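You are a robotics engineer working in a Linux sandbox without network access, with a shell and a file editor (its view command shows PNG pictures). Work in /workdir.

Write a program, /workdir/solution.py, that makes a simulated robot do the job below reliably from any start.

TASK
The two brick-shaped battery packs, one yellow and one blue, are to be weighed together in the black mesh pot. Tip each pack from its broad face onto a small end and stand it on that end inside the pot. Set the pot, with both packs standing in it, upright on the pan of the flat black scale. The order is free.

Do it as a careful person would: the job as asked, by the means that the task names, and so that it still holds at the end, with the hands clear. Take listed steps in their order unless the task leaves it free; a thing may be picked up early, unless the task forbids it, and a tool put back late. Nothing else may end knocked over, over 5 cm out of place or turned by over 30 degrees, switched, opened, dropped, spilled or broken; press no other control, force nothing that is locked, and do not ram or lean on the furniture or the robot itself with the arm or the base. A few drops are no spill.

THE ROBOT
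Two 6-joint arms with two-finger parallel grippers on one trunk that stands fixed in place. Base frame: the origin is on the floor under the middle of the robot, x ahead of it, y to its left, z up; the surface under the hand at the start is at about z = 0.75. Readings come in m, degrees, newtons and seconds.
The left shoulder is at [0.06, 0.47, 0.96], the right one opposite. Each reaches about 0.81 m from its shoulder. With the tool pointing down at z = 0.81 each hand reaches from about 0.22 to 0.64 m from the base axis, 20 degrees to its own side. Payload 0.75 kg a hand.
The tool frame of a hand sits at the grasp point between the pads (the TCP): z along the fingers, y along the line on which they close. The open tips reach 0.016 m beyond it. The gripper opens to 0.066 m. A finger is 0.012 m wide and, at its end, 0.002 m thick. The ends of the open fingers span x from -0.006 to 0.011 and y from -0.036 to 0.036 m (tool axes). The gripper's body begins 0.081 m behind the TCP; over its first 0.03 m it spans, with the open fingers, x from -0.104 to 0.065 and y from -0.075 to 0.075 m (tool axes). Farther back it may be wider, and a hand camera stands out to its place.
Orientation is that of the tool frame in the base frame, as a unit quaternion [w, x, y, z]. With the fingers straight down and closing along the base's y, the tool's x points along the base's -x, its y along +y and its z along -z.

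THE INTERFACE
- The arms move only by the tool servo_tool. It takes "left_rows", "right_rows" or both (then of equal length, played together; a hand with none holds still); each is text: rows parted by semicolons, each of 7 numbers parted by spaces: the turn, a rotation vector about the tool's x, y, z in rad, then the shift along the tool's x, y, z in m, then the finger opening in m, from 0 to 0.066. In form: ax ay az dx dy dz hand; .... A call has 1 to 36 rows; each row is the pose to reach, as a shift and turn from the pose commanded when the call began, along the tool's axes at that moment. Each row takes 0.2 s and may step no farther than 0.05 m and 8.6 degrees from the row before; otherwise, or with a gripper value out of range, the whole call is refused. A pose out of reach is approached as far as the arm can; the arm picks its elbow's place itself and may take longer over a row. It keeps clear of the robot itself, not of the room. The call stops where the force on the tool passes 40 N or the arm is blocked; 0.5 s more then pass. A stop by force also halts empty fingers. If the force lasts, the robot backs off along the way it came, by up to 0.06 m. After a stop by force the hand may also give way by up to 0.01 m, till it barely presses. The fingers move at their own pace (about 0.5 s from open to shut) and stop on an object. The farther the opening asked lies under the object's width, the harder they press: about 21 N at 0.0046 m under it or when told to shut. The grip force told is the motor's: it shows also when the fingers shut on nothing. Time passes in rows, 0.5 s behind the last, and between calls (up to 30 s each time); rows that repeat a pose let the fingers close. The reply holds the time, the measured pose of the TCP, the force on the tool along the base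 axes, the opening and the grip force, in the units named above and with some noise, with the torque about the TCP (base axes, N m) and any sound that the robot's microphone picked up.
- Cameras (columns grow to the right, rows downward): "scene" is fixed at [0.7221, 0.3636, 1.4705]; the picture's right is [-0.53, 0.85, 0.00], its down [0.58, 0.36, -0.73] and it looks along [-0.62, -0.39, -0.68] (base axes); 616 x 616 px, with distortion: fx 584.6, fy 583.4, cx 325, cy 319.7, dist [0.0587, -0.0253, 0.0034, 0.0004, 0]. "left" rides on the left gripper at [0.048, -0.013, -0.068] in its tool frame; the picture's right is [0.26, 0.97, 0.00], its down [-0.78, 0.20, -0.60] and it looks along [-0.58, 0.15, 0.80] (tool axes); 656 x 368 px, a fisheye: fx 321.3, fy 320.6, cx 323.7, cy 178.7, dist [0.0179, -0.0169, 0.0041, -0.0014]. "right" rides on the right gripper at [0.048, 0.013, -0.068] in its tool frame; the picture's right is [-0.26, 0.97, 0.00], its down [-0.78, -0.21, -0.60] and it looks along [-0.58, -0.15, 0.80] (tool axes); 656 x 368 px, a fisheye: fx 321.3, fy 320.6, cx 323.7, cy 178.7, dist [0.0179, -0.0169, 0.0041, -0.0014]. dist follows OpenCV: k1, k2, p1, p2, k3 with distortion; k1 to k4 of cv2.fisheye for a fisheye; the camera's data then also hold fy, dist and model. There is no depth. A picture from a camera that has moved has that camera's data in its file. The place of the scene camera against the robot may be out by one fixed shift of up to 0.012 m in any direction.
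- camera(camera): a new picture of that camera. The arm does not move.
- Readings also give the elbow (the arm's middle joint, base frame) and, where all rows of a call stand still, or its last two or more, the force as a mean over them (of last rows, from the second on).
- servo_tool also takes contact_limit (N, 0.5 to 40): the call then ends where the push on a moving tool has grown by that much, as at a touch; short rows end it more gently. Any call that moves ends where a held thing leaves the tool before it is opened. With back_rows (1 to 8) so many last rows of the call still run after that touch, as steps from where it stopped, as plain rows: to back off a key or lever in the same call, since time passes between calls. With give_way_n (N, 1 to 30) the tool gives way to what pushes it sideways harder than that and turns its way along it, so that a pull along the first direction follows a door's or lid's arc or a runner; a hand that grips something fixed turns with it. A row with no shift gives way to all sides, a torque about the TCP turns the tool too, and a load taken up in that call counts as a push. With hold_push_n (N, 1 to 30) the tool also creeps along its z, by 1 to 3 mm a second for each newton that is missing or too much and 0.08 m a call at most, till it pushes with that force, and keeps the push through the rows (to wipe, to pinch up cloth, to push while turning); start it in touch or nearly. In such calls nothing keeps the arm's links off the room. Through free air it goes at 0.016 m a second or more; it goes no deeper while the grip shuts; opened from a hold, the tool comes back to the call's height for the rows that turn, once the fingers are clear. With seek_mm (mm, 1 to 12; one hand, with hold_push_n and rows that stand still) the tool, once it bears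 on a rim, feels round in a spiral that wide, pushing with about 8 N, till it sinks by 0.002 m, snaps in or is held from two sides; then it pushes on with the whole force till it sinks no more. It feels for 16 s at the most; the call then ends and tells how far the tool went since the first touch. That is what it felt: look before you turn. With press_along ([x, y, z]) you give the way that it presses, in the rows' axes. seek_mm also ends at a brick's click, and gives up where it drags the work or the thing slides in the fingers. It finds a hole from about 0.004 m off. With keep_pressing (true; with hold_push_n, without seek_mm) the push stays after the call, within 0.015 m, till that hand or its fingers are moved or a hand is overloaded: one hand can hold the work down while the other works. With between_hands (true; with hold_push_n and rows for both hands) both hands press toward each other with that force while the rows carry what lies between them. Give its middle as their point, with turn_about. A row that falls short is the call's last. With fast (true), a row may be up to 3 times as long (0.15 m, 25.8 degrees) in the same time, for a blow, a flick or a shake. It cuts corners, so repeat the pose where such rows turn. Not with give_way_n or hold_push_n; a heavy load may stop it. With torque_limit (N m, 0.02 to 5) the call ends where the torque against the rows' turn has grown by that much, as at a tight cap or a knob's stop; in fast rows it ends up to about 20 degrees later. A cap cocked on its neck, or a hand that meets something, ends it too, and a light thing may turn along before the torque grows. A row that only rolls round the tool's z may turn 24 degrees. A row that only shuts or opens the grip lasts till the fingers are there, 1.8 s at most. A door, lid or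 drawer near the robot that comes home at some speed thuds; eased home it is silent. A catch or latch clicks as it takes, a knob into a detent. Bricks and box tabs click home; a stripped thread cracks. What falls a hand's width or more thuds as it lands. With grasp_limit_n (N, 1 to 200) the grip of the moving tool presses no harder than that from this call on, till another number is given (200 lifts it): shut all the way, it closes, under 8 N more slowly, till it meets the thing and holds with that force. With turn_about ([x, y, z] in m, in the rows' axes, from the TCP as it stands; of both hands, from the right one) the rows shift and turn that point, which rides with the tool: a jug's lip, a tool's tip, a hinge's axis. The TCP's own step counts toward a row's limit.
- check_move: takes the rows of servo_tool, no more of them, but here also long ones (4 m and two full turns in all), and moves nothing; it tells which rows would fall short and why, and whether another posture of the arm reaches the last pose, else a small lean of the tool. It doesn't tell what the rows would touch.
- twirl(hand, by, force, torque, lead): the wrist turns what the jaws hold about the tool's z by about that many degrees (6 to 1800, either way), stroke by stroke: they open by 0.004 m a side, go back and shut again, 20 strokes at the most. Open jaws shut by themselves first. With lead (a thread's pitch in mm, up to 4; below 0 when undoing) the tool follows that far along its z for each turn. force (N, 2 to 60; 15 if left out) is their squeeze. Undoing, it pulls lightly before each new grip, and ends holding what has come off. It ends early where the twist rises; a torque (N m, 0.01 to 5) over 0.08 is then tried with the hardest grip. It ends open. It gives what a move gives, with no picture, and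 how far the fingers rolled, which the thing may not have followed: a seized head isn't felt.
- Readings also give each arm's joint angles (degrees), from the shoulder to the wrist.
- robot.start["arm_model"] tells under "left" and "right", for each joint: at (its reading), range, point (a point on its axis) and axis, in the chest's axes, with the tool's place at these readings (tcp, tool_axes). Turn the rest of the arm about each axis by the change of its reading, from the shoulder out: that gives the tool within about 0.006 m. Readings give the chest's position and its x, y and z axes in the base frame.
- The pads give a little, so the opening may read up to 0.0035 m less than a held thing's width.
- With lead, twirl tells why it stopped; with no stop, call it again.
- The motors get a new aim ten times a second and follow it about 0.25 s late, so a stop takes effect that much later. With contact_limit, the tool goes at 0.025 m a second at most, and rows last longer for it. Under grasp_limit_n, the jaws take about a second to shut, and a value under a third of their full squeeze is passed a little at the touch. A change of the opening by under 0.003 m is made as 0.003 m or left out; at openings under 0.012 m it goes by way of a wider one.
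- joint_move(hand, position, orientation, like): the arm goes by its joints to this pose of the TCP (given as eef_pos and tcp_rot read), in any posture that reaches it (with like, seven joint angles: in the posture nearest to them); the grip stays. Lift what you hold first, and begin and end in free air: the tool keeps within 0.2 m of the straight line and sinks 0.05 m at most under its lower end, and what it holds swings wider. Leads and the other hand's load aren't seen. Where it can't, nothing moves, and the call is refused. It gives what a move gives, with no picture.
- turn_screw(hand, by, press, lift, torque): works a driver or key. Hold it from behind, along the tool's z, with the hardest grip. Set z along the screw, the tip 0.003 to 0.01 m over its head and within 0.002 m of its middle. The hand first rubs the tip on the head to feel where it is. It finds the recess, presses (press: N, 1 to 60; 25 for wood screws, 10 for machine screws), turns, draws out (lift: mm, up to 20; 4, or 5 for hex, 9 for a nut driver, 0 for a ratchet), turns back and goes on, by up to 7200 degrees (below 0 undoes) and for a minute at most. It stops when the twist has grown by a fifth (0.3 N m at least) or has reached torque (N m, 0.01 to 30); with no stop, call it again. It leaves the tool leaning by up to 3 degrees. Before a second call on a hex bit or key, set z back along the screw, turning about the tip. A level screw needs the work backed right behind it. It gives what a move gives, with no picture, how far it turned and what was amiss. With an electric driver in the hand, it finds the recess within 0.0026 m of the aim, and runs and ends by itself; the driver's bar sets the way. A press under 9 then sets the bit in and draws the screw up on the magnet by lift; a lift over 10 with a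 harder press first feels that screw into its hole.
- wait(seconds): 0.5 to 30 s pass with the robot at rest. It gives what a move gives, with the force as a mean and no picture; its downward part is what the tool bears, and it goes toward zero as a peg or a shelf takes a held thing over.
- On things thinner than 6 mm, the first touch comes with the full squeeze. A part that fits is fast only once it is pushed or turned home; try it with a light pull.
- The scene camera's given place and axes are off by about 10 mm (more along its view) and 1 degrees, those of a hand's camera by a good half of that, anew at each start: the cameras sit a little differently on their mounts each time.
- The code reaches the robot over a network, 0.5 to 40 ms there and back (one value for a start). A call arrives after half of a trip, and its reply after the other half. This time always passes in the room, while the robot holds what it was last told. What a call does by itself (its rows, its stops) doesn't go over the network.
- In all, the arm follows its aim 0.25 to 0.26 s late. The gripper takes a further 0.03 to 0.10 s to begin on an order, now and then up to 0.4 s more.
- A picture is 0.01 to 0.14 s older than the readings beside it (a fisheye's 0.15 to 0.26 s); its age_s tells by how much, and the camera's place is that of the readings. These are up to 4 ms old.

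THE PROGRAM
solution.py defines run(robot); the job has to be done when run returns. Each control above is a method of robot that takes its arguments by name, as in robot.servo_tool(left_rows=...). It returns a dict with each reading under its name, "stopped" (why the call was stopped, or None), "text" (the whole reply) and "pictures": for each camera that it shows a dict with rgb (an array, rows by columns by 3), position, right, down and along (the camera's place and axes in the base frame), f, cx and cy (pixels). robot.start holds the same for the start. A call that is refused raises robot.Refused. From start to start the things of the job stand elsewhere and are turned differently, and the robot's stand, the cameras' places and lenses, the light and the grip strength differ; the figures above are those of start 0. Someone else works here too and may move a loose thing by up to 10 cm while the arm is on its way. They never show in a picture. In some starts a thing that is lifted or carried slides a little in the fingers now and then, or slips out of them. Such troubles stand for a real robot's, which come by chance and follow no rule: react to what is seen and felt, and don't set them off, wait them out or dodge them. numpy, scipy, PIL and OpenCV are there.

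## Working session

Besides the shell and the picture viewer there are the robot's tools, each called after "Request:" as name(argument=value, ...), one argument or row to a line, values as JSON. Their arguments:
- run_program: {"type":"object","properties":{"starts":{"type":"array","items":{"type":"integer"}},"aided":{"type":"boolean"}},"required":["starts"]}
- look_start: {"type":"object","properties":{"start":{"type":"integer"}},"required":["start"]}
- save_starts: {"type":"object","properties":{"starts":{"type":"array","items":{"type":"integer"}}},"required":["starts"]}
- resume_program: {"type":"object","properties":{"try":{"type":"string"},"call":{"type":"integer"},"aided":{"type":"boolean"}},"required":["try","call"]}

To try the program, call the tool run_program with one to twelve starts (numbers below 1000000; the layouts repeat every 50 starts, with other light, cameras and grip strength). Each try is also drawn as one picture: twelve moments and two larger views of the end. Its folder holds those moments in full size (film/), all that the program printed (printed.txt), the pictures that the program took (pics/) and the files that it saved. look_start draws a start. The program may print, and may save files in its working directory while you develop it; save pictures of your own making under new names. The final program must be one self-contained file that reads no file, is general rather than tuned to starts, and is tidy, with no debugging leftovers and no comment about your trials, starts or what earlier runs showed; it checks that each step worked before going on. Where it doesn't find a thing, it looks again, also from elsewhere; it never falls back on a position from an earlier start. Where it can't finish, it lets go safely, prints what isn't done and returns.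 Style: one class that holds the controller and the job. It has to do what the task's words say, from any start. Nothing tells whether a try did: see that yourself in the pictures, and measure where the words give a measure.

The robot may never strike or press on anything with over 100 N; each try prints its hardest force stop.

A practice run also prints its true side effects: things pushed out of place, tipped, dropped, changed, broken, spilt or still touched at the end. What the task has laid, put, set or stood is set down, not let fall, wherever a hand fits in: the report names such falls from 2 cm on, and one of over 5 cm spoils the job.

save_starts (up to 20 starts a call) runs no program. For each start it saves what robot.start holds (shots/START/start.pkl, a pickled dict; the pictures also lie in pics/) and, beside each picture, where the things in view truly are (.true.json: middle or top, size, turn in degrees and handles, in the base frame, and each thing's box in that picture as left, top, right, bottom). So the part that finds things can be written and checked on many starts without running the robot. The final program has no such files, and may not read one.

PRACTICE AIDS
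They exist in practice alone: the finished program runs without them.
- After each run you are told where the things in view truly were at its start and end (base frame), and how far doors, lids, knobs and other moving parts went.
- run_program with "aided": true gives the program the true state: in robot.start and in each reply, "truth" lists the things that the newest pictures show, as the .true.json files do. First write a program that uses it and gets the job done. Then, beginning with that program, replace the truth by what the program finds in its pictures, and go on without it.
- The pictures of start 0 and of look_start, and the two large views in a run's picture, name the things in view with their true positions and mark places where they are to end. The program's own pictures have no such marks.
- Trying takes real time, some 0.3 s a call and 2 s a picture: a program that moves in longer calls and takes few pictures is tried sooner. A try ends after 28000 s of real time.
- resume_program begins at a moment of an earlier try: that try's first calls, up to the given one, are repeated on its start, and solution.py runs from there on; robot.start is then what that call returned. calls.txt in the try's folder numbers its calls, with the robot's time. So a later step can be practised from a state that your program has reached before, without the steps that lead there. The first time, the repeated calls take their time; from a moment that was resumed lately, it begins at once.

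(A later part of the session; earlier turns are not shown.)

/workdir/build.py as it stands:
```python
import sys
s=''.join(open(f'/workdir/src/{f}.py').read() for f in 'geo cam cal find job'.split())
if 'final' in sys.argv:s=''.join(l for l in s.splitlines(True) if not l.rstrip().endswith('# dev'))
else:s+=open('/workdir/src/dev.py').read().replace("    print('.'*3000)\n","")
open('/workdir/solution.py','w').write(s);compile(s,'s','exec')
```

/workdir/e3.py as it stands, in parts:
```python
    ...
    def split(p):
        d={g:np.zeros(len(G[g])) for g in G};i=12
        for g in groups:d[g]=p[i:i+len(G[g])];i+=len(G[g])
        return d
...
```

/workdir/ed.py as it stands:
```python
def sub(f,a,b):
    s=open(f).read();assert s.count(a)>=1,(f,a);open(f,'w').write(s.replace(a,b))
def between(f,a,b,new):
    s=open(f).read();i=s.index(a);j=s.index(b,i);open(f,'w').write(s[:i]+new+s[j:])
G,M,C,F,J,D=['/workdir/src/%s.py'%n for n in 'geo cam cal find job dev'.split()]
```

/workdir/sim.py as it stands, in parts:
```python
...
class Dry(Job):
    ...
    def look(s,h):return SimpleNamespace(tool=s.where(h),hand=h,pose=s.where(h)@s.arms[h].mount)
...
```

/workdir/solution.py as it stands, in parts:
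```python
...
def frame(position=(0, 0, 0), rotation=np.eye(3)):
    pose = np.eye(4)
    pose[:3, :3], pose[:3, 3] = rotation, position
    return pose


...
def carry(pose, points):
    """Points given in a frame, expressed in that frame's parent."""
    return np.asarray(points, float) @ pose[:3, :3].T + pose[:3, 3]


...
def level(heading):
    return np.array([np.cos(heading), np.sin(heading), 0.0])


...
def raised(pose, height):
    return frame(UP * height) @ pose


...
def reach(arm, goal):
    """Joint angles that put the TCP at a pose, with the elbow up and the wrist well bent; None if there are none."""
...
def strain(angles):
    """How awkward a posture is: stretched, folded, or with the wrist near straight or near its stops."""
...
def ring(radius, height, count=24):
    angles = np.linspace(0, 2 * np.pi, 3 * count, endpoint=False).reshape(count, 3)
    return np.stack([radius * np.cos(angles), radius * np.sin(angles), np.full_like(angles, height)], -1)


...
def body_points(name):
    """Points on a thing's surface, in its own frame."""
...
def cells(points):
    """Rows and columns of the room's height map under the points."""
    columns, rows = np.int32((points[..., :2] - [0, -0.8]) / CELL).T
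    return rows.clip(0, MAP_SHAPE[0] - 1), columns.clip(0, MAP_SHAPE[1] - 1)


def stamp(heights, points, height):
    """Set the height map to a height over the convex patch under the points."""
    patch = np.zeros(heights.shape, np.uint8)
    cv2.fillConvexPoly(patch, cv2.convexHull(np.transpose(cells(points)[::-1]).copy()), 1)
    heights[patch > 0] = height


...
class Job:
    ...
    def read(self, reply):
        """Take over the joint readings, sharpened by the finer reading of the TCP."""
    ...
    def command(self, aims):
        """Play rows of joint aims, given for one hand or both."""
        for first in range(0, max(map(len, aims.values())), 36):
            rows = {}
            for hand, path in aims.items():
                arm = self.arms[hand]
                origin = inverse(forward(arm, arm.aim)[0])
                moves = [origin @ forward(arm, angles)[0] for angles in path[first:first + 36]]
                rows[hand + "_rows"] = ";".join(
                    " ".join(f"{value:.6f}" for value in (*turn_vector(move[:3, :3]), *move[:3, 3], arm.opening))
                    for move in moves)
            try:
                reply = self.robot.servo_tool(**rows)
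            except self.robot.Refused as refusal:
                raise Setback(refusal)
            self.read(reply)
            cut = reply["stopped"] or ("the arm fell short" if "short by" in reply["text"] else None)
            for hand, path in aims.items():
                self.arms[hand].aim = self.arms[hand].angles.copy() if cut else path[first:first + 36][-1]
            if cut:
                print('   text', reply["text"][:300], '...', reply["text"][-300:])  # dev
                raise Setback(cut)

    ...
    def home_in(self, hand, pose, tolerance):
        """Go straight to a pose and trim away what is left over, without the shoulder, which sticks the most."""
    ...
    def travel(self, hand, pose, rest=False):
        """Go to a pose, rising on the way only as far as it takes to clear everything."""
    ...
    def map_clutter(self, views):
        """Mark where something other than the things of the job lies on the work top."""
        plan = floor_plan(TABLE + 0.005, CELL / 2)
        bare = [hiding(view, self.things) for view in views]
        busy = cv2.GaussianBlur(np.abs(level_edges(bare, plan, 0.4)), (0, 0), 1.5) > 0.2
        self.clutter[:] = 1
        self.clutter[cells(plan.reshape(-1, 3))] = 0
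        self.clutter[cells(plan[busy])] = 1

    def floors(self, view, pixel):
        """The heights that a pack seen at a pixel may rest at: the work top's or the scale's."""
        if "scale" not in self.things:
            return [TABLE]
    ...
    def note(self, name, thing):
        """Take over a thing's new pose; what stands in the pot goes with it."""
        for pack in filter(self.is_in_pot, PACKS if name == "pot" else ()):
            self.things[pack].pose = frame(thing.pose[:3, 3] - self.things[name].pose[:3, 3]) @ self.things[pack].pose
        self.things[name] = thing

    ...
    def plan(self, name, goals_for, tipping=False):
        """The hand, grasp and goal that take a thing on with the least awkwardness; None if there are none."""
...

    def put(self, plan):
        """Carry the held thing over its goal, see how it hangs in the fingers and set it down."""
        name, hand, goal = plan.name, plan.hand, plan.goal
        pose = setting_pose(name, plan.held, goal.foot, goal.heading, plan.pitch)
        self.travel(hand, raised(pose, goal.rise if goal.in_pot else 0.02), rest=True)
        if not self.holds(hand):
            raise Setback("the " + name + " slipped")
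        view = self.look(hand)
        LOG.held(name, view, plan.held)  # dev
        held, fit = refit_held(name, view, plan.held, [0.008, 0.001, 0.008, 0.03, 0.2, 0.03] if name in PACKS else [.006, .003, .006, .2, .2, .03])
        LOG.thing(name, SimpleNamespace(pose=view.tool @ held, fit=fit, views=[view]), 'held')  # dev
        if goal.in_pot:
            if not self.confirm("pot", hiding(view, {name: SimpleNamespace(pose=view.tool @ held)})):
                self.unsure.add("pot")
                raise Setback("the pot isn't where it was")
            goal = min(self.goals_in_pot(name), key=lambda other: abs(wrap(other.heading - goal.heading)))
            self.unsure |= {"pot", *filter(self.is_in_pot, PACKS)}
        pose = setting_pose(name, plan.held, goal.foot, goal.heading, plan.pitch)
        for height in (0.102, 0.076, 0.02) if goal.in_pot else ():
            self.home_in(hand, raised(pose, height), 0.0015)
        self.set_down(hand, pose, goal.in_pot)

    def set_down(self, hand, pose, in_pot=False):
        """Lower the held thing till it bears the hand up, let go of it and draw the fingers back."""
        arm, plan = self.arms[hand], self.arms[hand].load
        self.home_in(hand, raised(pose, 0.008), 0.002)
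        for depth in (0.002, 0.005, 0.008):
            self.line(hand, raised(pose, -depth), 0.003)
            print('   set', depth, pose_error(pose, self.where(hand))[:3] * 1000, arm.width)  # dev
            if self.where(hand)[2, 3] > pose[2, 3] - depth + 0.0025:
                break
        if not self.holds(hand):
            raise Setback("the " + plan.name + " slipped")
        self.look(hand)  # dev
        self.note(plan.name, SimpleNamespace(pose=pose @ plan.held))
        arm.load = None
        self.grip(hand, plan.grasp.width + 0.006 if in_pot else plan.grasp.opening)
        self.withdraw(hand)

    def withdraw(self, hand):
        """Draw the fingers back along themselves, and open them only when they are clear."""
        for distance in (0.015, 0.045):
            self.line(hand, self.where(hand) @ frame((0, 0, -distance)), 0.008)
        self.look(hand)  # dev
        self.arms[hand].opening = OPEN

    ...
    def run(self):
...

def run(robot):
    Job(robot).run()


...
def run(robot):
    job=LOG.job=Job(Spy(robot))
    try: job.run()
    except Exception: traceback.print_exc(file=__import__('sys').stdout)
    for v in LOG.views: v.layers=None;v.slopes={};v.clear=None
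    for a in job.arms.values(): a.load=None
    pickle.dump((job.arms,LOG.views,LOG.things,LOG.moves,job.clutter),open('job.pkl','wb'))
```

View /workdir/m.png

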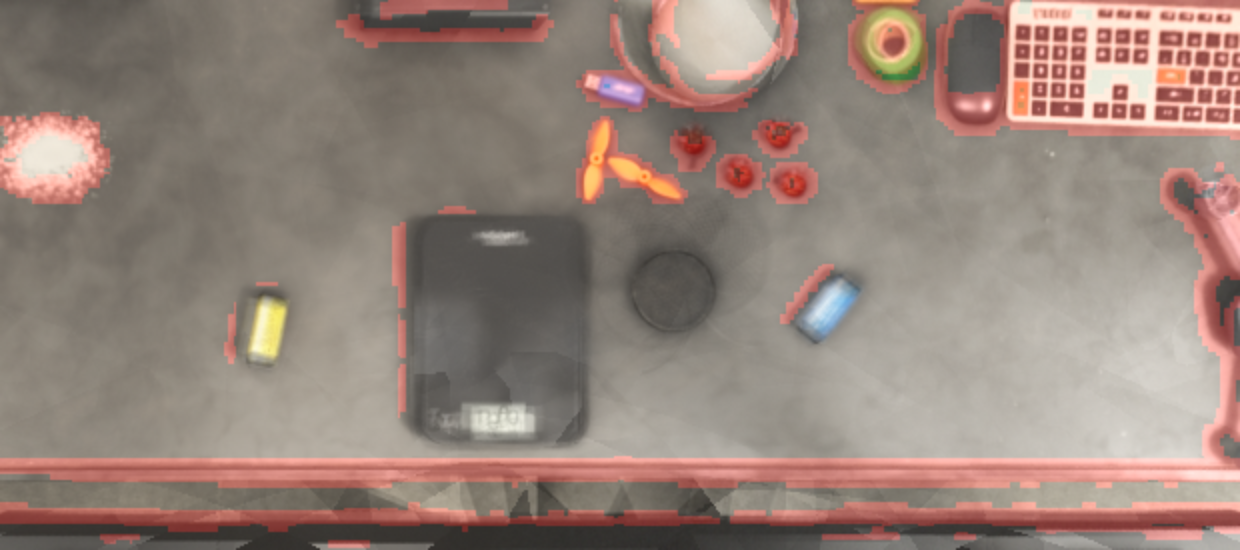

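```bash
cd /workdir; python - <<'E'
exec(open('/workdir/ed.py').read())
sub(J,'''        self.clutter[cells(plan[busy])] = 1
''','''        self.clutter[cells(plan[busy])] = 1
        for name in self.things.keys() - {"scale"}:
            shadow = carry(self.things[name].pose, body_points(name))[:, None] + ring(0.024, 0.0, 4).reshape(-1, 3)
            stamp(self.clutter, shadow.reshape(-1, 3), 0)
''')
sub(J,'''        self.travel(hand, raised(pose, goal.rise if goal.in_pot else 0.02), rest=True)
''','''        self.travel(hand, self.beside_pot(plan, pose) if goal.in_pot else raised(pose, 0.02), rest=True)
''')
sub(J,'''        for height in (0.102, 0.076, 0.02) if goal.in_pot else ():
            self.home_in(hand, raised(pose, height), 0.0015)
''','''        if goal.in_pot:
            self.travel(hand, raised(pose, goal.rise))
            for height in (0.102, 0.076, 0.045):
                self.home_in(hand, raised(pose, height), 0.0015)
''')
sub(J,'''    def put(self''','''    def beside_pot(self, plan, pose):
        """A pose near the one over the pot, from which the camera sees the pot past the held pack and the fingers."""
        arm, above = self.arms[plan.hand], frame(level(plan.goal.heading) * 0.02) @ raised(pose, plan.goal.rise)
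        options = [(above @ frame((0, shift * np.sign(arm.seat[1, 3]), 0)), cost)
                   for shift, cost in ((0.075, 0), (0.05, 2), (-0.085, 3))]
        return min(options, key=lambda option: strain(reach(arm, option[0])) + option[1])[0]

    def put(self''')
sub(J,'''        self.look(hand)  # dev
        self.note(''','''        in_pot and self.look(hand)  # dev
        self.note(''')
sub(J,'''        self.look(hand)  # dev
        self.arms[hand].opening''','''        self.arms[hand].opening''')
sub(J,'''print('   text', reply["text"][:300], '...', reply["text"][-300:])''','''print('   text', reply["text"][-200:].replace(chr(10), ' '))''')
sub(D,"def run(robot):","def pad():print(('.'*99+chr(10))*32)\ndef run(robot):")
sub(D,"open('job.pkl','wb'))","open('job.pkl','wb'));pad()")
E
python sim.py 0 1 7 && python build.py; grep -n "'\.'" solution.py
```

```text
0 OK  pot:r 0.8(368,-120) | blue:lT 1.8(270,19) | blue:rI 0.3 | yellow:rT 1.6(389,-270) | yellow:rI 0.3 578 2s []
1 OK  pot:r 1.4(368,-120) | blue:lT 1.5(300,29) | blue:rI 0.3 | yellow:rT 1.0(419,-330) | yellow:rI 0.4 588 2s []
7 OK  pot:r 0.9(418,-170) | blue:lT 1.2(319,0) | blue:rI 0.2 | yellow:rT 1.7(430,-439) | yellow:rI 0.4 581 2s []
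1337:def pad():print(('.'*99+chr(10))*32)
```

Request:
run_program(
  starts=[2,3,4,5],
  aided=true,
)

```text
start 2: the program ran to its end; ended at 426 s after 208 calls; force stops 0; side effects: none; picture: runs/016_start2/film.png
truly, at the start (base frame, m): yellow battery pack middle [0.346, -0.418, 0.76], turned -137.0 degrees; pen pot top [0.354, 0.183, 0.754], turned 15.0 degrees; blue battery pack middle [0.301, 0.342, 0.76], turned 93.0 degrees; pen pot middle [0.354, 0.183, 0.799], turned 15.0 degrees; parts scale pan top [0.368, -0.12, 0.768], turned -90.0 degrees; parts scale middle [0.35, -0.12, 0.759], turned -90.0 degrees; parts scale tare button middle [0.264, -0.175, 0.769], slid to -0.0 (shut 0.0, open 0.002); brushless motor middle [0.498, 0.168, 0.762], turned -70.0 degrees; brushless motor middle [0.512, 0.119, 0.762], turned -25.0 degrees; brushless motor middle [0.549, 0.166, 0.762], turned 60.0 degrees; brushless motor middle [0.531, 0.074, 0.762], turned -170.0 degrees; orange propeller middle [0.505, 0.025, 0.753], turned -62.0 degrees; orange propeller middle [0.523, -0.023, 0.753], turned 13.0 degrees; insulating tape middle [0.632, 0.275, 0.759], turned -90.0 degrees; steel parts dish middle [0.638, 0.1, 0.771], turned -90.0 degrees; wireless mouse middle [0.614, 0.357, 0.765], turned -87.0 degrees
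truly, at the end (base frame, m): yellow battery pack middle [0.351, -0.111, 0.807], turned -99.0 degrees; pen pot top [0.368, -0.119, 0.772], turned -29.0 degrees; blue battery pack middle [0.384, -0.128, 0.807], turned -99.0 degrees; pen pot middle [0.368, -0.119, 0.817], turned -29.0 degrees; parts scale pan top [0.368, -0.12, 0.768], turned -90.0 degrees; drone frame middle [0.365, 0.687, 0.78], turned -90.0 degrees; parts scale tare button middle [0.264, -0.175, 0.769], slid to -0.0 (shut 0.0, open 0.002); parts scale middle [0.35, -0.12, 0.759], turned -90.0 degrees; wireless mouse middle [0.614, 0.357, 0.765], turned -87.0 degrees; brushless motor middle [0.498, 0.168, 0.762], turned -70.0 degrees
truly, parts that move: parts scale tare button slides from 0 (shut) to 2 (open) mm: -0 at the start, -0 to -0 on the way, -0 at the end; mouse menu button slides from 0 (shut) to 1 (open) mm: -0 at the start, -0 to -0 on the way, -0 at the end; keypad enter key slides from 0 (shut) to 1 (open) mm: -0 at the start, -0 to -0 on the way, -0 at the end; throttle dial turns from 0 (shut) to 180 (open) degrees: 0 at the start, 0 to 0 on the way, 0 at the end; printer door turns from 0 (shut) to 115 (open) degrees: 0 at the start, 0 to 0 on the way, 0 at the end; keypad point key slides from 0 (shut) to 1 (open) mm: -0 at the start, -0 to -0 on the way, -0 at the end; keypad zero key slides from 0 (shut) to 1 (open) mm: -0 at the start, -0 to -0 on the way, -0 at the end; right arrow key slides from 0 (shut) to 1 (open) mm: -0 at the start, -0 to -0 on the way, -0 at the end
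..................................................................................................
...................................................................................................
...................................................................................................
...................................................................................................
...................................................................................................
...................................................................................................
...................................................................................................
...................................................................................................
...................................................................................................
...................................................................................................
...................................................................................................
...................................................................................................
...................................................................................................
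...................................................................................................
...................................................................................................
...................................................................................................
...................................................................................................
...................................................................................................
...................................................................................................
...................................................................................................
...................................................................................................
...................................................................................................
...................................................................................................
...................................................................................................
...................................................................................................

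start 3: the program ran to its end; ended at 418 s after 203 calls; force stops 0; side effects: none; picture: runs/016_start3/film.png
truly, at the start (base frame, m): yellow battery pack middle [0.479, -0.293, 0.76], turned -115.0 degrees; pen pot top [0.412, 0.107, 0.754], turned 176.0 degrees; blue battery pack middle [0.305, 0.344, 0.76], turned -66.0 degrees; pen pot middle [0.412, 0.107, 0.799], turned 176.0 degrees; parts scale pan top [0.418, -0.12, 0.768], turned -90.0 degrees; parts scale middle [0.4, -0.12, 0.759], turned -90.0 degrees; parts scale tare button middle [0.314, -0.175, 0.769], slid to -0.0 (shut 0.0, open 0.002); orange propeller middle [0.573, -0.023, 0.753], turned 13.0 degrees; orange propeller middle [0.555, 0.025, 0.753], turned -62.0 degrees; usb stick middle [0.643, -0.005, 0.754], turned -75.0 degrees; brushless motor middle [0.581, 0.074, 0.762], turned -170.0 degrees; brushless motor middle [0.548, 0.168, 0.762], turned -70.0 degrees; brushless motor middle [0.562, 0.119, 0.762], turned -25.0 degrees; throttle dial middle [0.732, -0.226, 0.787], turned to 0.0 degrees (shut 0.0, open 180.0); brushless motor middle [0.599, 0.166, 0.762], turned 60.0 degrees; alcohol spray trigger middle [0.804, -0.015, 0.93], turned to -0.0 degrees (shut 0.0, open 20.0)
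truly, at the end (base frame, m): yellow battery pack middle [0.401, -0.108, 0.807], turned -87.0 degrees; pen pot top [0.416, -0.121, 0.772], turned 163.0 degrees; blue battery pack middle [0.43, -0.134, 0.807], turned -87.0 degrees; pen pot middle [0.416, -0.121, 0.817], turned 163.0 degrees; parts scale pan top [0.418, -0.12, 0.768], turned -90.0 degrees; parts scale tare button middle [0.314, -0.175, 0.769], slid to -0.0 (shut 0.0, open 0.002); parts scale middle [0.4, -0.12, 0.759], turned -90.0 degrees; brushless motor middle [0.548, 0.168, 0.762], turned -70.0 degrees; wireless mouse middle [0.664, 0.357, 0.765], turned -87.0 degrees
truly, parts that move: parts scale tare button slides from 0 (shut) to 2 (open) mm: -0 at the start, -0 to -0 on the way, -0 at the end; throttle dial turns from 0 (shut) to 180 (open) degrees: 0 at the start, 0 to 0 on the way, 0 at the end; alcohol spray trigger turns from 0 (shut) to 20 (open) degrees: -0 at the start, -0 to -0 on the way, -0 at the end; keypad enter key slides from 0 (shut) to 1 (open) mm: -0 at the start, -0 to -0 on the way, -0 at the end; mouse menu button slides from 0 (shut) to 1 (open) mm: -0 at the start, -0 to -0 on the way, -0 at the end; printer door turns from 0 (shut) to 115 (open) degrees: 0 at the start, 0 to 0 on the way, 0 at the end; keypad point key slides from 0 (shut) to 1 (open) mm: -0 at the start, -0 to -0 on the way, -0 at the end; keypad zero key slides from 0 (shut) to 1 (open) mm: -0 at the start, -0 to -0 on the way, -0 at the end
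..................................................................................................
...................................................................................................
...................................................................................................
...................................................................................................
...................................................................................................
...................................................................................................
...................................................................................................
...................................................................................................
...................................................................................................
...................................................................................................
...................................................................................................
...................................................................................................
...................................................................................................
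...................................................................................................
...................................................................................................
...................................................................................................
...................................................................................................
...................................................................................................
...................................................................................................
...................................................................................................
...................................................................................................
...................................................................................................
...................................................................................................
...................................................................................................
...................................................................................................

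start 4: the program ran to its end; ended at 436 s after 210 calls; force stops 0; side effects: none; picture: runs/016_start4/film.png
truly, at the start (base frame, m): yellow battery pack middle [0.458, -0.391, 0.76], turned 157.0 degrees; pen pot top [0.302, 0.164, 0.754], turned 161.0 degrees; blue battery pack middle [0.513, 0.34, 0.76], turned 107.0 degrees; pen pot middle [0.302, 0.164, 0.799], turned 161.0 degrees; parts scale pan top [0.418, -0.12, 0.768], turned -90.0 degrees; parts scale middle [0.4, -0.12, 0.759], turned -90.0 degrees; parts scale tare button middle [0.314, -0.175, 0.769], slid to -0.0 (shut 0.0, open 0.002); orange propeller middle [0.555, 0.025, 0.753], turned -62.0 degrees; orange propeller middle [0.573, -0.023, 0.753], turned 13.0 degrees; brushless motor middle [0.549, 0.168, 0.762], turned -70.0 degrees; brushless motor middle [0.562, 0.119, 0.762], turned -25.0 degrees; brushless motor middle [0.581, 0.074, 0.762], turned -170.0 degrees; usb stick middle [0.643, -0.005, 0.754], turned -75.0 degrees; brushless motor middle [0.599, 0.166, 0.762], turned 60.0 degrees; steel parts dish middle [0.688, 0.1, 0.771], turned -90.0 degrees
truly, at the end (base frame, m): yellow battery pack middle [0.406, -0.105, 0.807], turned 65.0 degrees; pen pot top [0.421, -0.116, 0.772], turned 138.0 degrees; blue battery pack middle [0.434, -0.127, 0.807], turned -115.0 degrees; pen pot middle [0.421, -0.116, 0.817], turned 138.0 degrees; parts scale pan top [0.418, -0.12, 0.768], turned -90.0 degrees; parts scale tare button middle [0.314, -0.175, 0.769], slid to -0.0 (shut 0.0, open 0.002); parts scale middle [0.4, -0.12, 0.759], turned -90.0 degrees; keypad zero key middle [0.623, 0.447, 0.755], slid to -0.0 (shut 0.0, open 0.001); right arrow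 key middle [0.622, 0.481, 0.755], slid to -0.0 (shut 0.0, open 0.001); keypad point key middle [0.624, 0.419, 0.755], slid to -0.0 (shut 0.0, open 0.001); keypad enter key middle [0.634, 0.401, 0.756], slid to -0.0 (shut 0.0, open 0.001); keypad two key middle [0.641, 0.438, 0.756], slid to -0.0 (shut 0.0, open 0.001); keypad three key middle [0.642, 0.42, 0.756], slid to -0.0 (shut 0.0, open 0.001); brushless motor middle [0.549, 0.168, 0.762], turned -70.0 degrees; keypad plus key middle [0.661, 0.402, 0.757], slid to -0.0 (shut 0.0, open 0.001); wireless mouse middle [0.664, 0.357, 0.765], turned -87.0 degrees
truly, parts that move: parts scale tare button slides from 0 (shut) to 2 (open) mm: -0 at the start, -0 to -0 on the way, -0 at the end; keypad enter key slides from 0 (shut) to 1 (open) mm: -0 at the start, -0 to -0 on the way, -0 at the end; throttle dial turns from 0 (shut) to 180 (open) degrees: 0 at the start, 0 to 0 on the way, 0 at the end; printer door turns from 0 (shut) to 115 (open) degrees: 0 at the start, 0 to 0 on the way, 0 at the end; keypad point key slides from 0 (shut) to 1 (open) mm: -0 at the start, -0 to -0 on the way, -0 at the end; keypad zero key slides from 0 (shut) to 1 (open) mm: -0 at the start, -0 to -0 on the way, -0 at the end; right arrow key slides from 0 (shut) to 1 (open) mm: -0 at the start, -0 to -0 on the way, -0 at the end; keypad three key slides from 0 (shut) to 1 (open) mm: -0 at the start, -0 to -0 on the way, -0 at the end
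..................................................................................................
...................................................................................................
...................................................................................................
...................................................................................................
...................................................................................................
...................................................................................................
...................................................................................................
...................................................................................................
...................................................................................................
...................................................................................................
...................................................................................................
...................................................................................................
...................................................................................................
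...................................................................................................
...................................................................................................
...................................................................................................
...................................................................................................
...................................................................................................
...................................................................................................
...................................................................................................
...................................................................................................
...................................................................................................
...................................................................................................
...................................................................................................
...................................................................................................

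start 5: the program ran to its end; ended at 365 s after 177 calls; force stops 0; side effects: none; picture: runs/016_start5/film.png
truly, at the start (base frame, m): yellow battery pack middle [0.327, -0.41, 0.76], turned -6.0 degrees; pen pot top [0.238, 0.074, 0.754], turned -115.0 degrees; blue battery pack middle [0.475, 0.278, 0.76], turned -151.0 degrees; pen pot middle [0.238, 0.074, 0.799], turned -115.0 degrees; parts scale pan top [0.368, -0.17, 0.768], turned -90.0 degrees; parts scale middle [0.35, -0.17, 0.759], turned -90.0 degrees; parts scale tare button middle [0.264, -0.225, 0.769], slid to -0.0 (shut 0.0, open 0.002); brushless motor middle [0.499, 0.118, 0.762], turned -70.0 degrees; brushless motor middle [0.512, 0.069, 0.762], turned -25.0 degrees; orange propeller middle [0.523, -0.073, 0.753], turned 13.0 degrees; orange propeller middle [0.505, -0.025, 0.753], turned -62.0 degrees; brushless motor middle [0.531, 0.024, 0.762], turned -170.0 degrees; brushless motor middle [0.549, 0.116, 0.762], turned 60.0 degrees; throttle dial middle [0.682, -0.276, 0.787], turned to 0.0 degrees (shut 0.0, open 180.0); usb stick middle [0.593, -0.055, 0.754], turned -75.0 degrees; alcohol spray trigger middle [0.754, -0.065, 0.93], turned to -0.0 degrees (shut 0.0, open 20.0)
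truly, at the end (base frame, m): yellow battery pack middle [0.356, -0.159, 0.807], turned -31.0 degrees; pen pot top [0.372, -0.17, 0.772], turned -140.0 degrees; blue battery pack middle [0.387, -0.184, 0.807], turned -32.0 degrees; pen pot middle [0.372, -0.17, 0.817], turned -140.0 degrees; parts scale pan top [0.368, -0.17, 0.768], turned -90.0 degrees; parts scale tare button middle [0.264, -0.225, 0.769], slid to -0.0 (shut 0.0, open 0.002); parts scale middle [0.35, -0.17, 0.759], turned -90.0 degrees; keypad plus key middle [0.611, 0.352, 0.757], slid to -0.0 (shut 0.0, open 0.001); wireless mouse middle [0.614, 0.307, 0.765], turned -87.0 degrees; wireless keyboard middle [0.612, 0.548, 0.755], turned -88.0 degrees; mouse main button middle [0.639, 0.321, 0.768], slid to -0.0 (shut 0.0, open 0.001); brushless motor middle [0.499, 0.118, 0.762], turned -70.0 degrees; mouse menu button middle [0.641, 0.297, 0.767], slid to -0.0 (shut 0.0, open 0.001)
truly, parts that move: parts scale tare button slides from 0 (shut) to 2 (open) mm: -0 at the start, -0 to -0 on the way, -0 at the end; throttle dial turns from 0 (shut) to 180 (open) degrees: 0 at the start, 0 to 0 on the way, 0 at the end; alcohol spray trigger turns from 0 (shut) to 20 (open) degrees: -0 at the start, -0 to -0 on the way, -0 at the end; keypad enter key slides from 0 (shut) to 1 (open) mm: -0 at the start, -0 to -0 on the way, -0 at the end; keypad point key slides from 0 (shut) to 1 (open) mm: -0 at the start, -0 to -0 on the way, -0 at the end; mouse menu button slides from 0 (shut) to 1 (open) mm: -0 at the start, -0 to -0 on the way, -0 at the end; printer door turns from 0 (shut) to 115 (open) degrees: 0 at the start, 0 to 0 on the way, 0 at the end; keypad zero key slides from 0 (shut) to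 1 (open) mm: -0 at the start, -0 to -0 on the way, -0 at the end
..................................................................................................
...................................................................................................
...................................................................................................
...................................................................................................
...................................................................................................
...................................................................................................
...................................................................................................
...................................................................................................
...................................................................................................
...................................................................................................
...................................................................................................
...................................................................................................
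...................................................................................................
...................................................................................................
...................................................................................................
...................................................................................................
...................................................................................................
...................................................................................................
...................................................................................................
...................................................................................................
...................................................................................................
...................................................................................................
...................................................................................................
...................................................................................................
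...................................................................................................
```

```bash
cd /workdir; cat > summ.py <<'E'
import sys,re,glob,numpy as np
for d in sorted([d for a in sys.argv[1:] for d in glob.glob(f'runs/{a}*')],key=lambda d:(d[:8],int(d.split('start')[1]))):
    L=open(d+'/printed.txt').read().splitlines();fits={};o=[];plans=[]
    for l in L:
        m=re.match(r'\s+#(\d+) t\d+ (\w+) (?:\[.*?\] )?(\w+) \[.*fit (\S+)',l)
        if m:
            if m[2] in('confirm','held'):fits.setdefault(m[2][0]+m[3][0].replace('y','k').replace('b','k'),[]).append(float(m[4]))
            n=m[1]
        if l.startswith('Setback') or 'Traceback' in l or 'Error' in l:o.append('#%s %s'%(n,l[9:75]))
        m=re.match(r"\s+plan (\w+) \('(\w)\w+', (\S+),",l)
        if m:plans.append(m[1][0]+m[2]+'%.0f'%float(m[3]))
    end=[l for l in L if l.startswith(('Done','Not done','peak'))]
    print(d[5:],*end,'|',*plans,'|',*['%s %.2f'%(k,min(v)) for k,v in fits.items()])
    for x in o:print('      ',x)
E
python summ.py 016; grep -v '^   home' runs/016_start4/printed.txt | cut -c1-130 | sed -n '30,200p' | grep -v '^\.\.\.'; sed -i 's/def pad():.*/def pad():print(" "*3200+".")/' src/dev.py; python build.py
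```

```text
016_start2 Done. peak MB 356 | pl2 pr0 pr1 bl2 br0 yr1 yr0 | cp 0.24 hp 0.59 cs 0.40 ck 0.51 hk 0.61
       #106 the pot has moved
016_start3 Done. peak MB 362 | pl2 pr1 bl8 bl6 br0 yr3 yr0 | cp 0.18 hp 0.59 cs 0.44 ck 0.54 hk 0.55
       #87 the fingers missed the pot
016_start4 Done. peak MB 358 | pl2 pl2 pr0 bl2 br0 yr1 yr0 | cp 0.26 hp 0.56 cs 0.56 ck 0.62 hk 0.57
       #87 the fingers missed the pot
016_start5 Done. peak MB 356 | pr1 bl2 br0 yr1 yr0 | cp 0.71 hp 0.70 cs 0.41 ck 0.56 hk 0.69
  #112 t222 confirm scale [ 403 -118  767] up 2 fit 0.65 err [ 3.3  1.5 -0.8] tilt 0
   plan pot ('right', 0.49, array([ 0.42, -0.12,  0.77]), 20, 10)
  #116 t236 confirm pot [341  40 752] up 2 fit 0.68 err [3.1 1.2 2.2] tilt 0
   gripped 0.0042
      TRUE 121 pen [ 417 -120  835] moved [  79 -159   36] tilt 1
  #121 t246 nominal pot [ 419 -117  787] up 2 fit 0.00 err [2.8 2.1 1. ] tilt 1
   slide pot [-1.47  0.46  0.39] [ 1.08  0.29 -0.61] 0.56 [0.43]
  #121 t246 held pot [ 420 -118  786] up 2 fit 0.56 err [3.8 2.3 0.1] tilt 1
   set 0.002 [ 0.39 -1.31 -1.54] 0.0042
      TRUE 128 pen [ 419 -119  817] moved [  2   1 -18] tilt 0
  #128 t261 confirm pot [ 421 -117  768] up 2 fit 0.76 err [2.6 1.7 1. ] tilt 0
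  #128 t261 confirm scale [ 402 -119  767] up 2 fit 0.56 err [ 2.7  0.9 -0.1] tilt 0
   plan blue ('left', 2.34, array([0.33, 0.02, 0.75]), 260, 60)
  #131 t273 confirm blue [515 338 760] up 2 fit 0.75 err [ 2.9 -1.3  0.2] tilt 0
   gripped 0.0252
      TRUE 139 blue [327  22 806] moved [-186 -318   46] tilt 89
  #139 t289 nominal blue [330  19 805] up 0 fit 0.00 err [ 3.8 -2.6 -0.4] tilt 89
   slide blue [0.67 0.36 1.23] [-2.68  1.71 -1.18] 0.75 [0.53]
  #139 t289 held blue [331  19 804] up 0 fit 0.75 err [ 4.  -3.  -1.5] tilt 89
   set 0.002 [ 0.13  1.46 -0.43] 0.0252
   set 0.005 [-0.93  2.13 -0.22] 0.0252
      TRUE 147 blue [328  19 785] moved [  1  -3 -21] tilt 90
  #147 t305 confirm blue [333  20 787] up 0 fit 0.74 err [5.1 2.  2.2] tilt 90
   plan blue ('right', 0.36, array([ 0.43, -0.13,  0.77]), 134, -14)
  #151 t320 confirm blue [332  20 787] up 0 fit 0.75 err [4.8 2.  2.7] tilt 90
   gripped 0.0192
      TRUE 156 blue [ 362 -167  921] moved [  34 -186  136] tilt 89
  #156 t331 nominal blue [ 365 -166  922] up 0 fit 0.00 err [3.1 0.8 1. ] tilt 89
   slide blue [0.21 0.2  0.54] [ 0.03 -4.07  0.18] 0.61 [0.42]
  #156 t331 held blue [ 364 -165  921] up 0 fit 0.61 err [2.  1.7 0.7] tilt 89
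  #156 t331 confirm pot [ 422 -117  768] up 2 fit 0.70 err [3.4 1.6 0.3] tilt 0
   set 0.002 [-0.35 -0.4  -0.98] 0.019
      TRUE 163 blue [ 432 -130  807] moved [  70   37 -114] tilt 89
      TRUE 168 blue [ 434 -127  807] moved [2 3 0] tilt 90
  #168 t351 confirm pot [ 424 -116  769] up 2 fit 0.76 err [3.4 0.7 1.2] tilt 0
  #168 t351 confirm blue [ 437 -126  803] up 0 fit 0.62 err [ 3.4  0.9 -3.9] tilt 90
   plan yellow ('right', 0.65, array([ 0.46, -0.39,  0.75]), 120, 60)
  #170 t359 confirm yellow [ 460 -390  758] up 2 fit 0.73 err [ 2.2  0.8 -1.1] tilt 0
   gripped 0.0252
      TRUE 178 yellow [ 457 -387  804] moved [-1  4 44] tilt 91
  #178 t375 nominal yellow [ 458 -384  804] up 0 fit 0.00 err [1.8 2.7 0.3] tilt 91
   slide yellow [-0.84 -0.66  0.13] [ 0.5  -4.22 -1.19] 0.57 [0.48]
  #178 t375 held yellow [ 458 -382  804] up 0 fit 0.57 err [1.9 4.5 0.9] tilt 91
   set 0.002 [ 0.23 -1.43  0.87] 0.0252
   set 0.005 [-0.06 -2.67  1.33] 0.0252
      TRUE 187 yellow [ 457 -388  785] moved [  0  -1 -19] tilt 90
  #187 t391 confirm yellow [ 461 -389  788] up 0 fit 0.70 err [ 4.9 -1.2  3.1] tilt 90
   plan yellow ('right', 0.45, array([ 0.41, -0.11,  0.77]), -37, -14)
  #189 t397 confirm yellow [ 460 -388  782] up 0 fit 0.76 err [ 4.  -0.  -2.2] tilt 90
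   gripped 0.0192
      TRUE 195 yellow [ 372 -186  921] moved [-85 202 136] tilt 91
  #195 t408 nominal yellow [ 374 -186  919] up 0 fit 0.00 err [ 2.7 -0.5 -1.7] tilt 91
   slide yellow [ 0.9  -0.82 -1.44] [0.28 1.15 0.33] 0.71 [0.57]
  #195 t408 held yellow [ 373 -186  920] up 0 fit 0.71 err [ 1.3 -0.7 -0.1] tilt 91
  #195 t408 confirm pot [ 423 -116  770] up 2 fit 0.70 err [2.9 0.3 2. ] tilt 0
   set 0.002 [ 0.54 -0.01  4.06] 0.0192
   set 0.005 [ 0.34 -0.19  4.06] 0.0192
   set 0.008 [ 0.18 -0.74  3.97] 0.0192
      TRUE 204 yellow [ 406 -106  807] moved [  34   80 -114] tilt 91
      TRUE 209 pen [ 421 -116  817] moved [2 3 0] tilt 0
  #209 t431 confirm pot [ 423 -115  769] up 2 fit 0.73 err [2.7 1.  1.8] tilt 0
  #209 t431 confirm scale [ 403 -118  769] up 2 fit 0.56 err [3.1 1.6 1.5] tilt 0
  #209 t431 confirm blue [ 436 -125  805] up 0 fit 0.63 err [ 2.5  1.2 -1.9] tilt 90
  #209 t431 confirm yellow [ 408 -103  803] up 0 fit 0.68 err [ 2.3  1.1 -3.3] tilt 90
Done.
peak MB 358
```

Request:
run_program(
  starts=[1,6,7,8,9,10,11,12],
  aided=true,
)

```text
start 1: the program ran to its end; ended at 379 s after 189 calls; force stops 0; side effects: none; picture: runs/017_start1/film.png
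truly, at the start (base frame, m): yellow battery pack middle [0.352, -0.354, 0.76], turned 12.0 degrees; pen pot top [0.391, 0.054, 0.754], turned 111.0 degrees; blue battery pack middle [0.373, 0.209, 0.76], turned 38.0 degrees; pen pot middle [0.391, 0.054, 0.799], turned 111.0 degrees; parts scale pan top [0.368, -0.12, 0.768], turned -90.0 degrees; parts scale tare button middle [0.264, -0.175, 0.769], slid to -0.0 (shut 0.0, open 0.002); parts scale middle [0.35, -0.12, 0.759], turned -90.0 degrees; brushless motor middle [0.499, 0.168, 0.762], turned -70.0 degrees; brushless motor middle [0.512, 0.119, 0.762], turned -25.0 degrees; brushless motor middle [0.549, 0.166, 0.762], turned 60.0 degrees; orange propeller middle [0.505, 0.025, 0.753], turned -62.0 degrees; brushless motor middle [0.531, 0.074, 0.762], turned -170.0 degrees; orange propeller middle [0.523, -0.023, 0.753], turned 13.0 degrees; throttle dial middle [0.682, -0.226, 0.787], turned to 0.0 degrees (shut 0.0, open 180.0); usb stick middle [0.593, -0.005, 0.754], turned -75.0 degrees; steel parts dish middle [0.638, 0.1, 0.771], turned -90.0 degrees
truly, at the end (base frame, m): yellow battery pack middle [0.358, -0.105, 0.807], turned -170.0 degrees; pen pot top [0.372, -0.117, 0.772], turned 82.0 degrees; blue battery pack middle [0.386, -0.129, 0.807], turned 10.0 degrees; pen pot middle [0.372, -0.117, 0.817], turned 82.0 degrees; parts scale pan top [0.368, -0.12, 0.768], turned -90.0 degrees; vented cover middle [0.369, 0.67, 0.796], turned -90.0 degrees; drone frame middle [0.365, 0.687, 0.78], turned -90.0 degrees; parts scale tare button middle [0.264, -0.175, 0.769], slid to -0.0 (shut 0.0, open 0.002); keypad zero key middle [0.573, 0.447, 0.755], slid to -0.0 (shut 0.0, open 0.001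); right arrow key middle [0.572, 0.481, 0.755], slid to -0.0 (shut 0.0, open 0.001); keypad point key middle [0.574, 0.419, 0.755], slid to -0.0 (shut 0.0, open 0.001); down arrow key middle [0.571, 0.5, 0.755], slid to -0.0 (shut 0.0, open 0.001); left arrow key middle [0.571, 0.518, 0.755], slid to -0.0 (shut 0.0, open 0.001); keypad enter key middle [0.584, 0.401, 0.756], slid to -0.0 (shut 0.0, open 0.001); right control key middle [0.569, 0.548, 0.755], slid to -0.0 (shut 0.0, open 0.001); keypad one key middle [0.591, 0.457, 0.756], slid to -0.0 (shut 0.0, open 0.001)
truly, parts that move: parts scale tare button slides from 0 (shut) to 2 (open) mm: -0 at the start, -0 to -0 on the way, -0 at the end; throttle dial turns from 0 (shut) to 180 (open) degrees: 0 at the start, 0 to 0 on the way, 0 at the end; keypad enter key slides from 0 (shut) to 1 (open) mm: -0 at the start, -0 to -0 on the way, -0 at the end; mouse menu button slides from 0 (shut) to 1 (open) mm: -0 at the start, -0 to -0 on the way, -0 at the end; printer door turns from 0 (shut) to 115 (open) degrees: 0 at the start, 0 to 0 on the way, 0 at the end; keypad point key slides from 0 (shut) to 1 (open) mm: -0 at the start, -0 to -0 on the way, -0 at the end; keypad zero key slides from 0 (shut) to 1 (open) mm: -0 at the start, -0 to -0 on the way, -0 at the end; right arrow key slides from 0 (shut) to 1 (open) mm: -0 at the start, -0 to -0 on the way, -0 at the end
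                                                                                                                                                                                                                                                                                                                                                                                                                                                                                                                                                                                                                                                                                                                                                                                                                                                                                                                                                                                                                                                                                                                                                                                                                                                                                                                                                                                                                                                                                                                                                                                                                                                                                                                                                                                                                                                                                                                                                                                                                                                                                                                                                                                                                                                                                                                                                                                                                                                                                                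                                                                                                  .

start 6: the program ran to its end; ended at 525 s after 261 calls; force stops 0; side effects: none; picture: runs/017_start6/film.png
truly, at the start (base frame, m): yellow battery pack middle [0.356, -0.269, 0.76], turned -30.0 degrees; pen pot top [0.392, 0.083, 0.754], turned 110.0 degrees; blue battery pack middle [0.398, 0.245, 0.76], turned 68.0 degrees; pen pot middle [0.392, 0.083, 0.799], turned 110.0 degrees; parts scale pan top [0.368, -0.12, 0.768], turned -90.0 degrees; parts scale middle [0.35, -0.12, 0.759], turned -90.0 degrees; parts scale tare button middle [0.264, -0.175, 0.769], slid to -0.0 (shut 0.0, open 0.002); brushless motor middle [0.499, 0.168, 0.762], turned -70.0 degrees; brushless motor middle [0.512, 0.119, 0.762], turned -25.0 degrees; orange propeller middle [0.505, 0.025, 0.753], turned -62.0 degrees; brushless motor middle [0.549, 0.166, 0.762], turned 60.0 degrees; brushless motor middle [0.531, 0.074, 0.762], turned -170.0 degrees; orange propeller middle [0.523, -0.023, 0.753], turned 13.0 degrees; usb stick middle [0.593, -0.005, 0.754], turned -75.0 degrees; throttle dial middle [0.682, -0.226, 0.787], turned to 0.0 degrees (shut 0.0, open 180.0); steel parts dish middle [0.638, 0.1, 0.771], turned -90.0 degrees
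truly, at the end (base frame, m): yellow battery pack middle [0.385, -0.125, 0.807], turned -151.0 degrees; pen pot top [0.371, -0.116, 0.772], turned 100.0 degrees; blue battery pack middle [0.358, -0.105, 0.807], turned 29.0 degrees; pen pot middle [0.371, -0.116, 0.817], turned 100.0 degrees; parts scale pan top [0.368, -0.12, 0.768], turned -90.0 degrees; parts scale tare button middle [0.264, -0.175, 0.769], slid to -0.0 (shut 0.0, open 0.002); parts scale middle [0.35, -0.12, 0.759], turned -90.0 degrees; brushless motor middle [0.499, 0.168, 0.762], turned -70.0 degrees; brushless motor middle [0.549, 0.166, 0.762], turned 60.0 degrees
truly, parts that move: parts scale tare button slides from 0 (shut) to 2 (open) mm: -0 at the start, -0 to -0 on the way, -0 at the end; throttle dial turns from 0 (shut) to 180 (open) degrees: 0 at the start, 0 to 0 on the way, 0 at the end; keypad enter key slides from 0 (shut) to 1 (open) mm: -0 at the start, -0 to -0 on the way, -0 at the end; mouse menu button slides from 0 (shut) to 1 (open) mm: -0 at the start, -0 to -0 on the way, -0 at the end; mouse main button slides from 0 (shut) to 1 (open) mm: -0 at the start, -0 to -0 on the way, -0 at the end; printer door turns from 0 (shut) to 115 (open) degrees: 0 at the start, 0 to 0 on the way, 0 at the end; alcohol spray trigger turns from 0 (shut) to 20 (open) degrees: -0 at the start, -0 to -0 on the way, -0 at the end; keypad point key slides from 0 (shut) to 1 (open) mm: -0 at the start, -0 to -0 on the way, -0 at the end
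                                                                                                                                                                                                                                                                                                                                                                                                                                                                                                                                                                                                                                                                                                                                                                                                                                                                                                                                                                                                                                                                                                                                                                                                                                                                                                                                                                                                                                                                                                                                                                                                                                                                                                                                                                                                                                                                                                                                                                                                                                                                                                                                                                                                                                                                                                                                                                                                                                                                                                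                                                                                                  .

start 7: the program ran to its end; ended at 367 s after 184 calls; force stops 0; side effects: none; picture: runs/017_start7/film.png
truly, at the start (base frame, m): yellow battery pack middle [0.311, -0.424, 0.76], turned -114.0 degrees; pen pot top [0.424, 0.006, 0.754], turned 26.0 degrees; blue battery pack middle [0.295, 0.112, 0.76], turned -61.0 degrees; pen pot middle [0.424, 0.006, 0.799], turned 26.0 degrees; parts scale pan top [0.418, -0.17, 0.768], turned -90.0 degrees; parts scale tare button middle [0.314, -0.225, 0.769], slid to -0.0 (shut 0.0, open 0.002); brushless motor middle [0.562, 0.069, 0.762], turned -25.0 degrees; brushless motor middle [0.549, 0.118, 0.762], turned -70.0 degrees; orange propeller middle [0.555, -0.025, 0.753], turned -62.0 degrees; parts scale middle [0.4, -0.17, 0.759], turned -90.0 degrees; brushless motor middle [0.581, 0.024, 0.762], turned -170.0 degrees; brushless motor middle [0.599, 0.116, 0.762], turned 60.0 degrees; orange propeller middle [0.573, -0.073, 0.753], turned 13.0 degrees; usb stick middle [0.643, -0.055, 0.754], turned -75.0 degrees; steel parts dish middle [0.688, 0.05, 0.771], turned -90.0 degrees
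truly, at the end (base frame, m): yellow battery pack middle [0.434, -0.178, 0.807], turned -65.0 degrees; pen pot top [0.421, -0.168, 0.772], turned 14.0 degrees; blue battery pack middle [0.41, -0.157, 0.807], turned 115.0 degrees; pen pot middle [0.421, -0.168, 0.817], turned 14.0 degrees; parts scale pan top [0.418, -0.17, 0.768], turned -90.0 degrees; parts scale tare button middle [0.314, -0.225, 0.769], slid to -0.0 (shut 0.0, open 0.002); drone frame middle [0.415, 0.637, 0.78], turned -90.0 degrees; parts scale middle [0.4, -0.17, 0.759], turned -90.0 degrees
truly, parts that move: parts scale tare button slides from 0 (shut) to 2 (open) mm: -0 at the start, -0 to -0 on the way, -0 at the end; keypad point key slides from 0 (shut) to 1 (open) mm: -0 at the start, -0 to -0 on the way, -0 at the end; keypad enter key slides from 0 (shut) to 1 (open) mm: -0 at the start, -0 to -0 on the way, -0 at the end; keypad three key slides from 0 (shut) to 1 (open) mm: -0 at the start, -0 to -0 on the way, -0 at the end; mouse menu button slides from 0 (shut) to 1 (open) mm: -0 at the start, -0 to -0 on the way, -0 at the end; throttle dial turns from 0 (shut) to 180 (open) degrees: 0 at the start, 0 to 0 on the way, 0 at the end; printer door turns from 0 (shut) to 115 (open) degrees: 0 at the start, 0 to 0 on the way, 0 at the end; mouse main button slides from 0 (shut) to 1 (open) mm: -0 at the start, -0 to -0 on the way, -0 at the end
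                                                                                                                                                                                                                                                                                                                                                                                                                                                                                                                                                                                                                                                                                                                                                                                                                                                                                                                                                                                                                                                                                                                                                                                                                                                                                                                                                                                                                                                                                                                                                                                                                                                                                                                                                                                                                                                                                                                                                                                                                                                                                                                                                                                                                                                                                                                                                                                                                                                                                                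                                                                                                  .

start 8: the program ran to its end; ended at 399 s after 192 calls; force stops 0; side effects: none; picture: runs/017_start8/film.png
truly, at the start (base frame, m): yellow battery pack middle [0.31, -0.41, 0.76], turned 137.0 degrees; pen pot top [0.289, 0.145, 0.754], turned -179.0 degrees; blue battery pack middle [0.447, 0.354, 0.76], turned 65.0 degrees; pen pot middle [0.289, 0.145, 0.799], turned -179.0 degrees; parts scale pan top [0.368, -0.12, 0.768], turned -90.0 degrees; parts scale middle [0.35, -0.12, 0.759], turned -90.0 degrees; parts scale tare button middle [0.264, -0.175, 0.769], slid to -0.0 (shut 0.0, open 0.002); orange propeller middle [0.523, -0.023, 0.753], turned 13.0 degrees; brushless motor middle [0.499, 0.168, 0.762], turned -70.0 degrees; brushless motor middle [0.512, 0.119, 0.762], turned -25.0 degrees; orange propeller middle [0.505, 0.025, 0.753], turned -62.0 degrees; brushless motor middle [0.549, 0.166, 0.762], turned 60.0 degrees; brushless motor middle [0.531, 0.074, 0.762], turned -170.0 degrees; usb stick middle [0.593, -0.005, 0.754], turned -75.0 degrees; throttle dial middle [0.682, -0.226, 0.787], turned to 0.0 degrees (shut 0.0, open 180.0); alcohol spray trigger middle [0.754, -0.015, 0.93], turned to -0.0 degrees (shut 0.0, open 20.0)
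truly, at the end (base frame, m): yellow battery pack middle [0.38, -0.134, 0.807], turned 62.0 degrees; pen pot top [0.367, -0.124, 0.772], turned 136.0 degrees; blue battery pack middle [0.353, -0.112, 0.807], turned 62.0 degrees; pen pot middle [0.367, -0.124, 0.817], turned 136.0 degrees; parts scale pan top [0.368, -0.12, 0.768], turned -90.0 degrees; parts scale tare button middle [0.264, -0.175, 0.769], slid to -0.0 (shut 0.0, open 0.002); parts scale middle [0.35, -0.12, 0.759], turned -90.0 degrees; wireless mouse middle [0.614, 0.357, 0.765], turned -87.0 degrees; brushless motor middle [0.499, 0.168, 0.762], turned -70.0 degrees
truly, parts that move: parts scale tare button slides from 0 (shut) to 2 (open) mm: -0 at the start, -0 to -0 on the way, -0 at the end; throttle dial turns from 0 (shut) to 180 (open) degrees: 0 at the start, 0 to 0 on the way, 0 at the end; alcohol spray trigger turns from 0 (shut) to 20 (open) degrees: -0 at the start, -0 to -0 on the way, -0 at the end; keypad enter key slides from 0 (shut) to 1 (open) mm: -0 at the start, -0 to -0 on the way, -0 at the end; mouse menu button slides from 0 (shut) to 1 (open) mm: -0 at the start, -0 to -0 on the way, -0 at the end; printer door turns from 0 (shut) to 115 (open) degrees: 0 at the start, 0 to 0 on the way, 0 at the end; keypad point key slides from 0 (shut) to 1 (open) mm: -0 at the start, -0 to -0 on the way, -0 at the end; keypad zero key slides from 0 (shut) to 1 (open) mm: -0 at the start, -0 to -0 on the way, -0 at the end
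                                                                                                                                                                                                                                                                                                                                                                                                                                                                                                                                                                                                                                                                                                                                                                                                                                                                                                                                                                                                                                                                                                                                                                                                                                                                                                                                                                                                                                                                                                                                                                                                                                                                                                                                                                                                                                                                                                                                                                                                                                                                                                                                                                                                                                                                                                                                                                                                                                                                                                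                                                                                                  .

start 9: the program ran to its end; ended at 366 s after 178 calls; force stops 0; side effects: none; picture: runs/017_start9/film.png
truly, at the start (base frame, m): yellow battery pack middle [0.324, -0.276, 0.76], turned -56.0 degrees; pen pot top [0.259, 0.143, 0.754], turned -40.0 degrees; blue battery pack middle [0.35, 0.353, 0.76], turned -6.0 degrees; pen pot middle [0.259, 0.143, 0.799], turned -40.0 degrees; parts scale pan top [0.368, -0.12, 0.768], turned -90.0 degrees; parts scale middle [0.35, -0.12, 0.759], turned -90.0 degrees; parts scale tare button middle [0.264, -0.175, 0.769], slid to -0.0 (shut 0.0, open 0.002); brushless motor middle [0.498, 0.168, 0.762], turned -70.0 degrees; brushless motor middle [0.549, 0.166, 0.762], turned 60.0 degrees; orange propeller middle [0.523, -0.023, 0.753], turned 13.0 degrees; orange propeller middle [0.505, 0.025, 0.753], turned -62.0 degrees; brushless motor middle [0.512, 0.119, 0.762], turned -25.0 degrees; wireless mouse middle [0.614, 0.357, 0.765], turned -87.0 degrees; keypad enter key middle [0.584, 0.401, 0.756], slid to -0.0 (shut 0.0, open 0.001); keypad point key middle [0.574, 0.42, 0.755], slid to -0.0 (shut 0.0, open 0.001); insulating tape middle [0.632, 0.275, 0.759], turned -90.0 degrees
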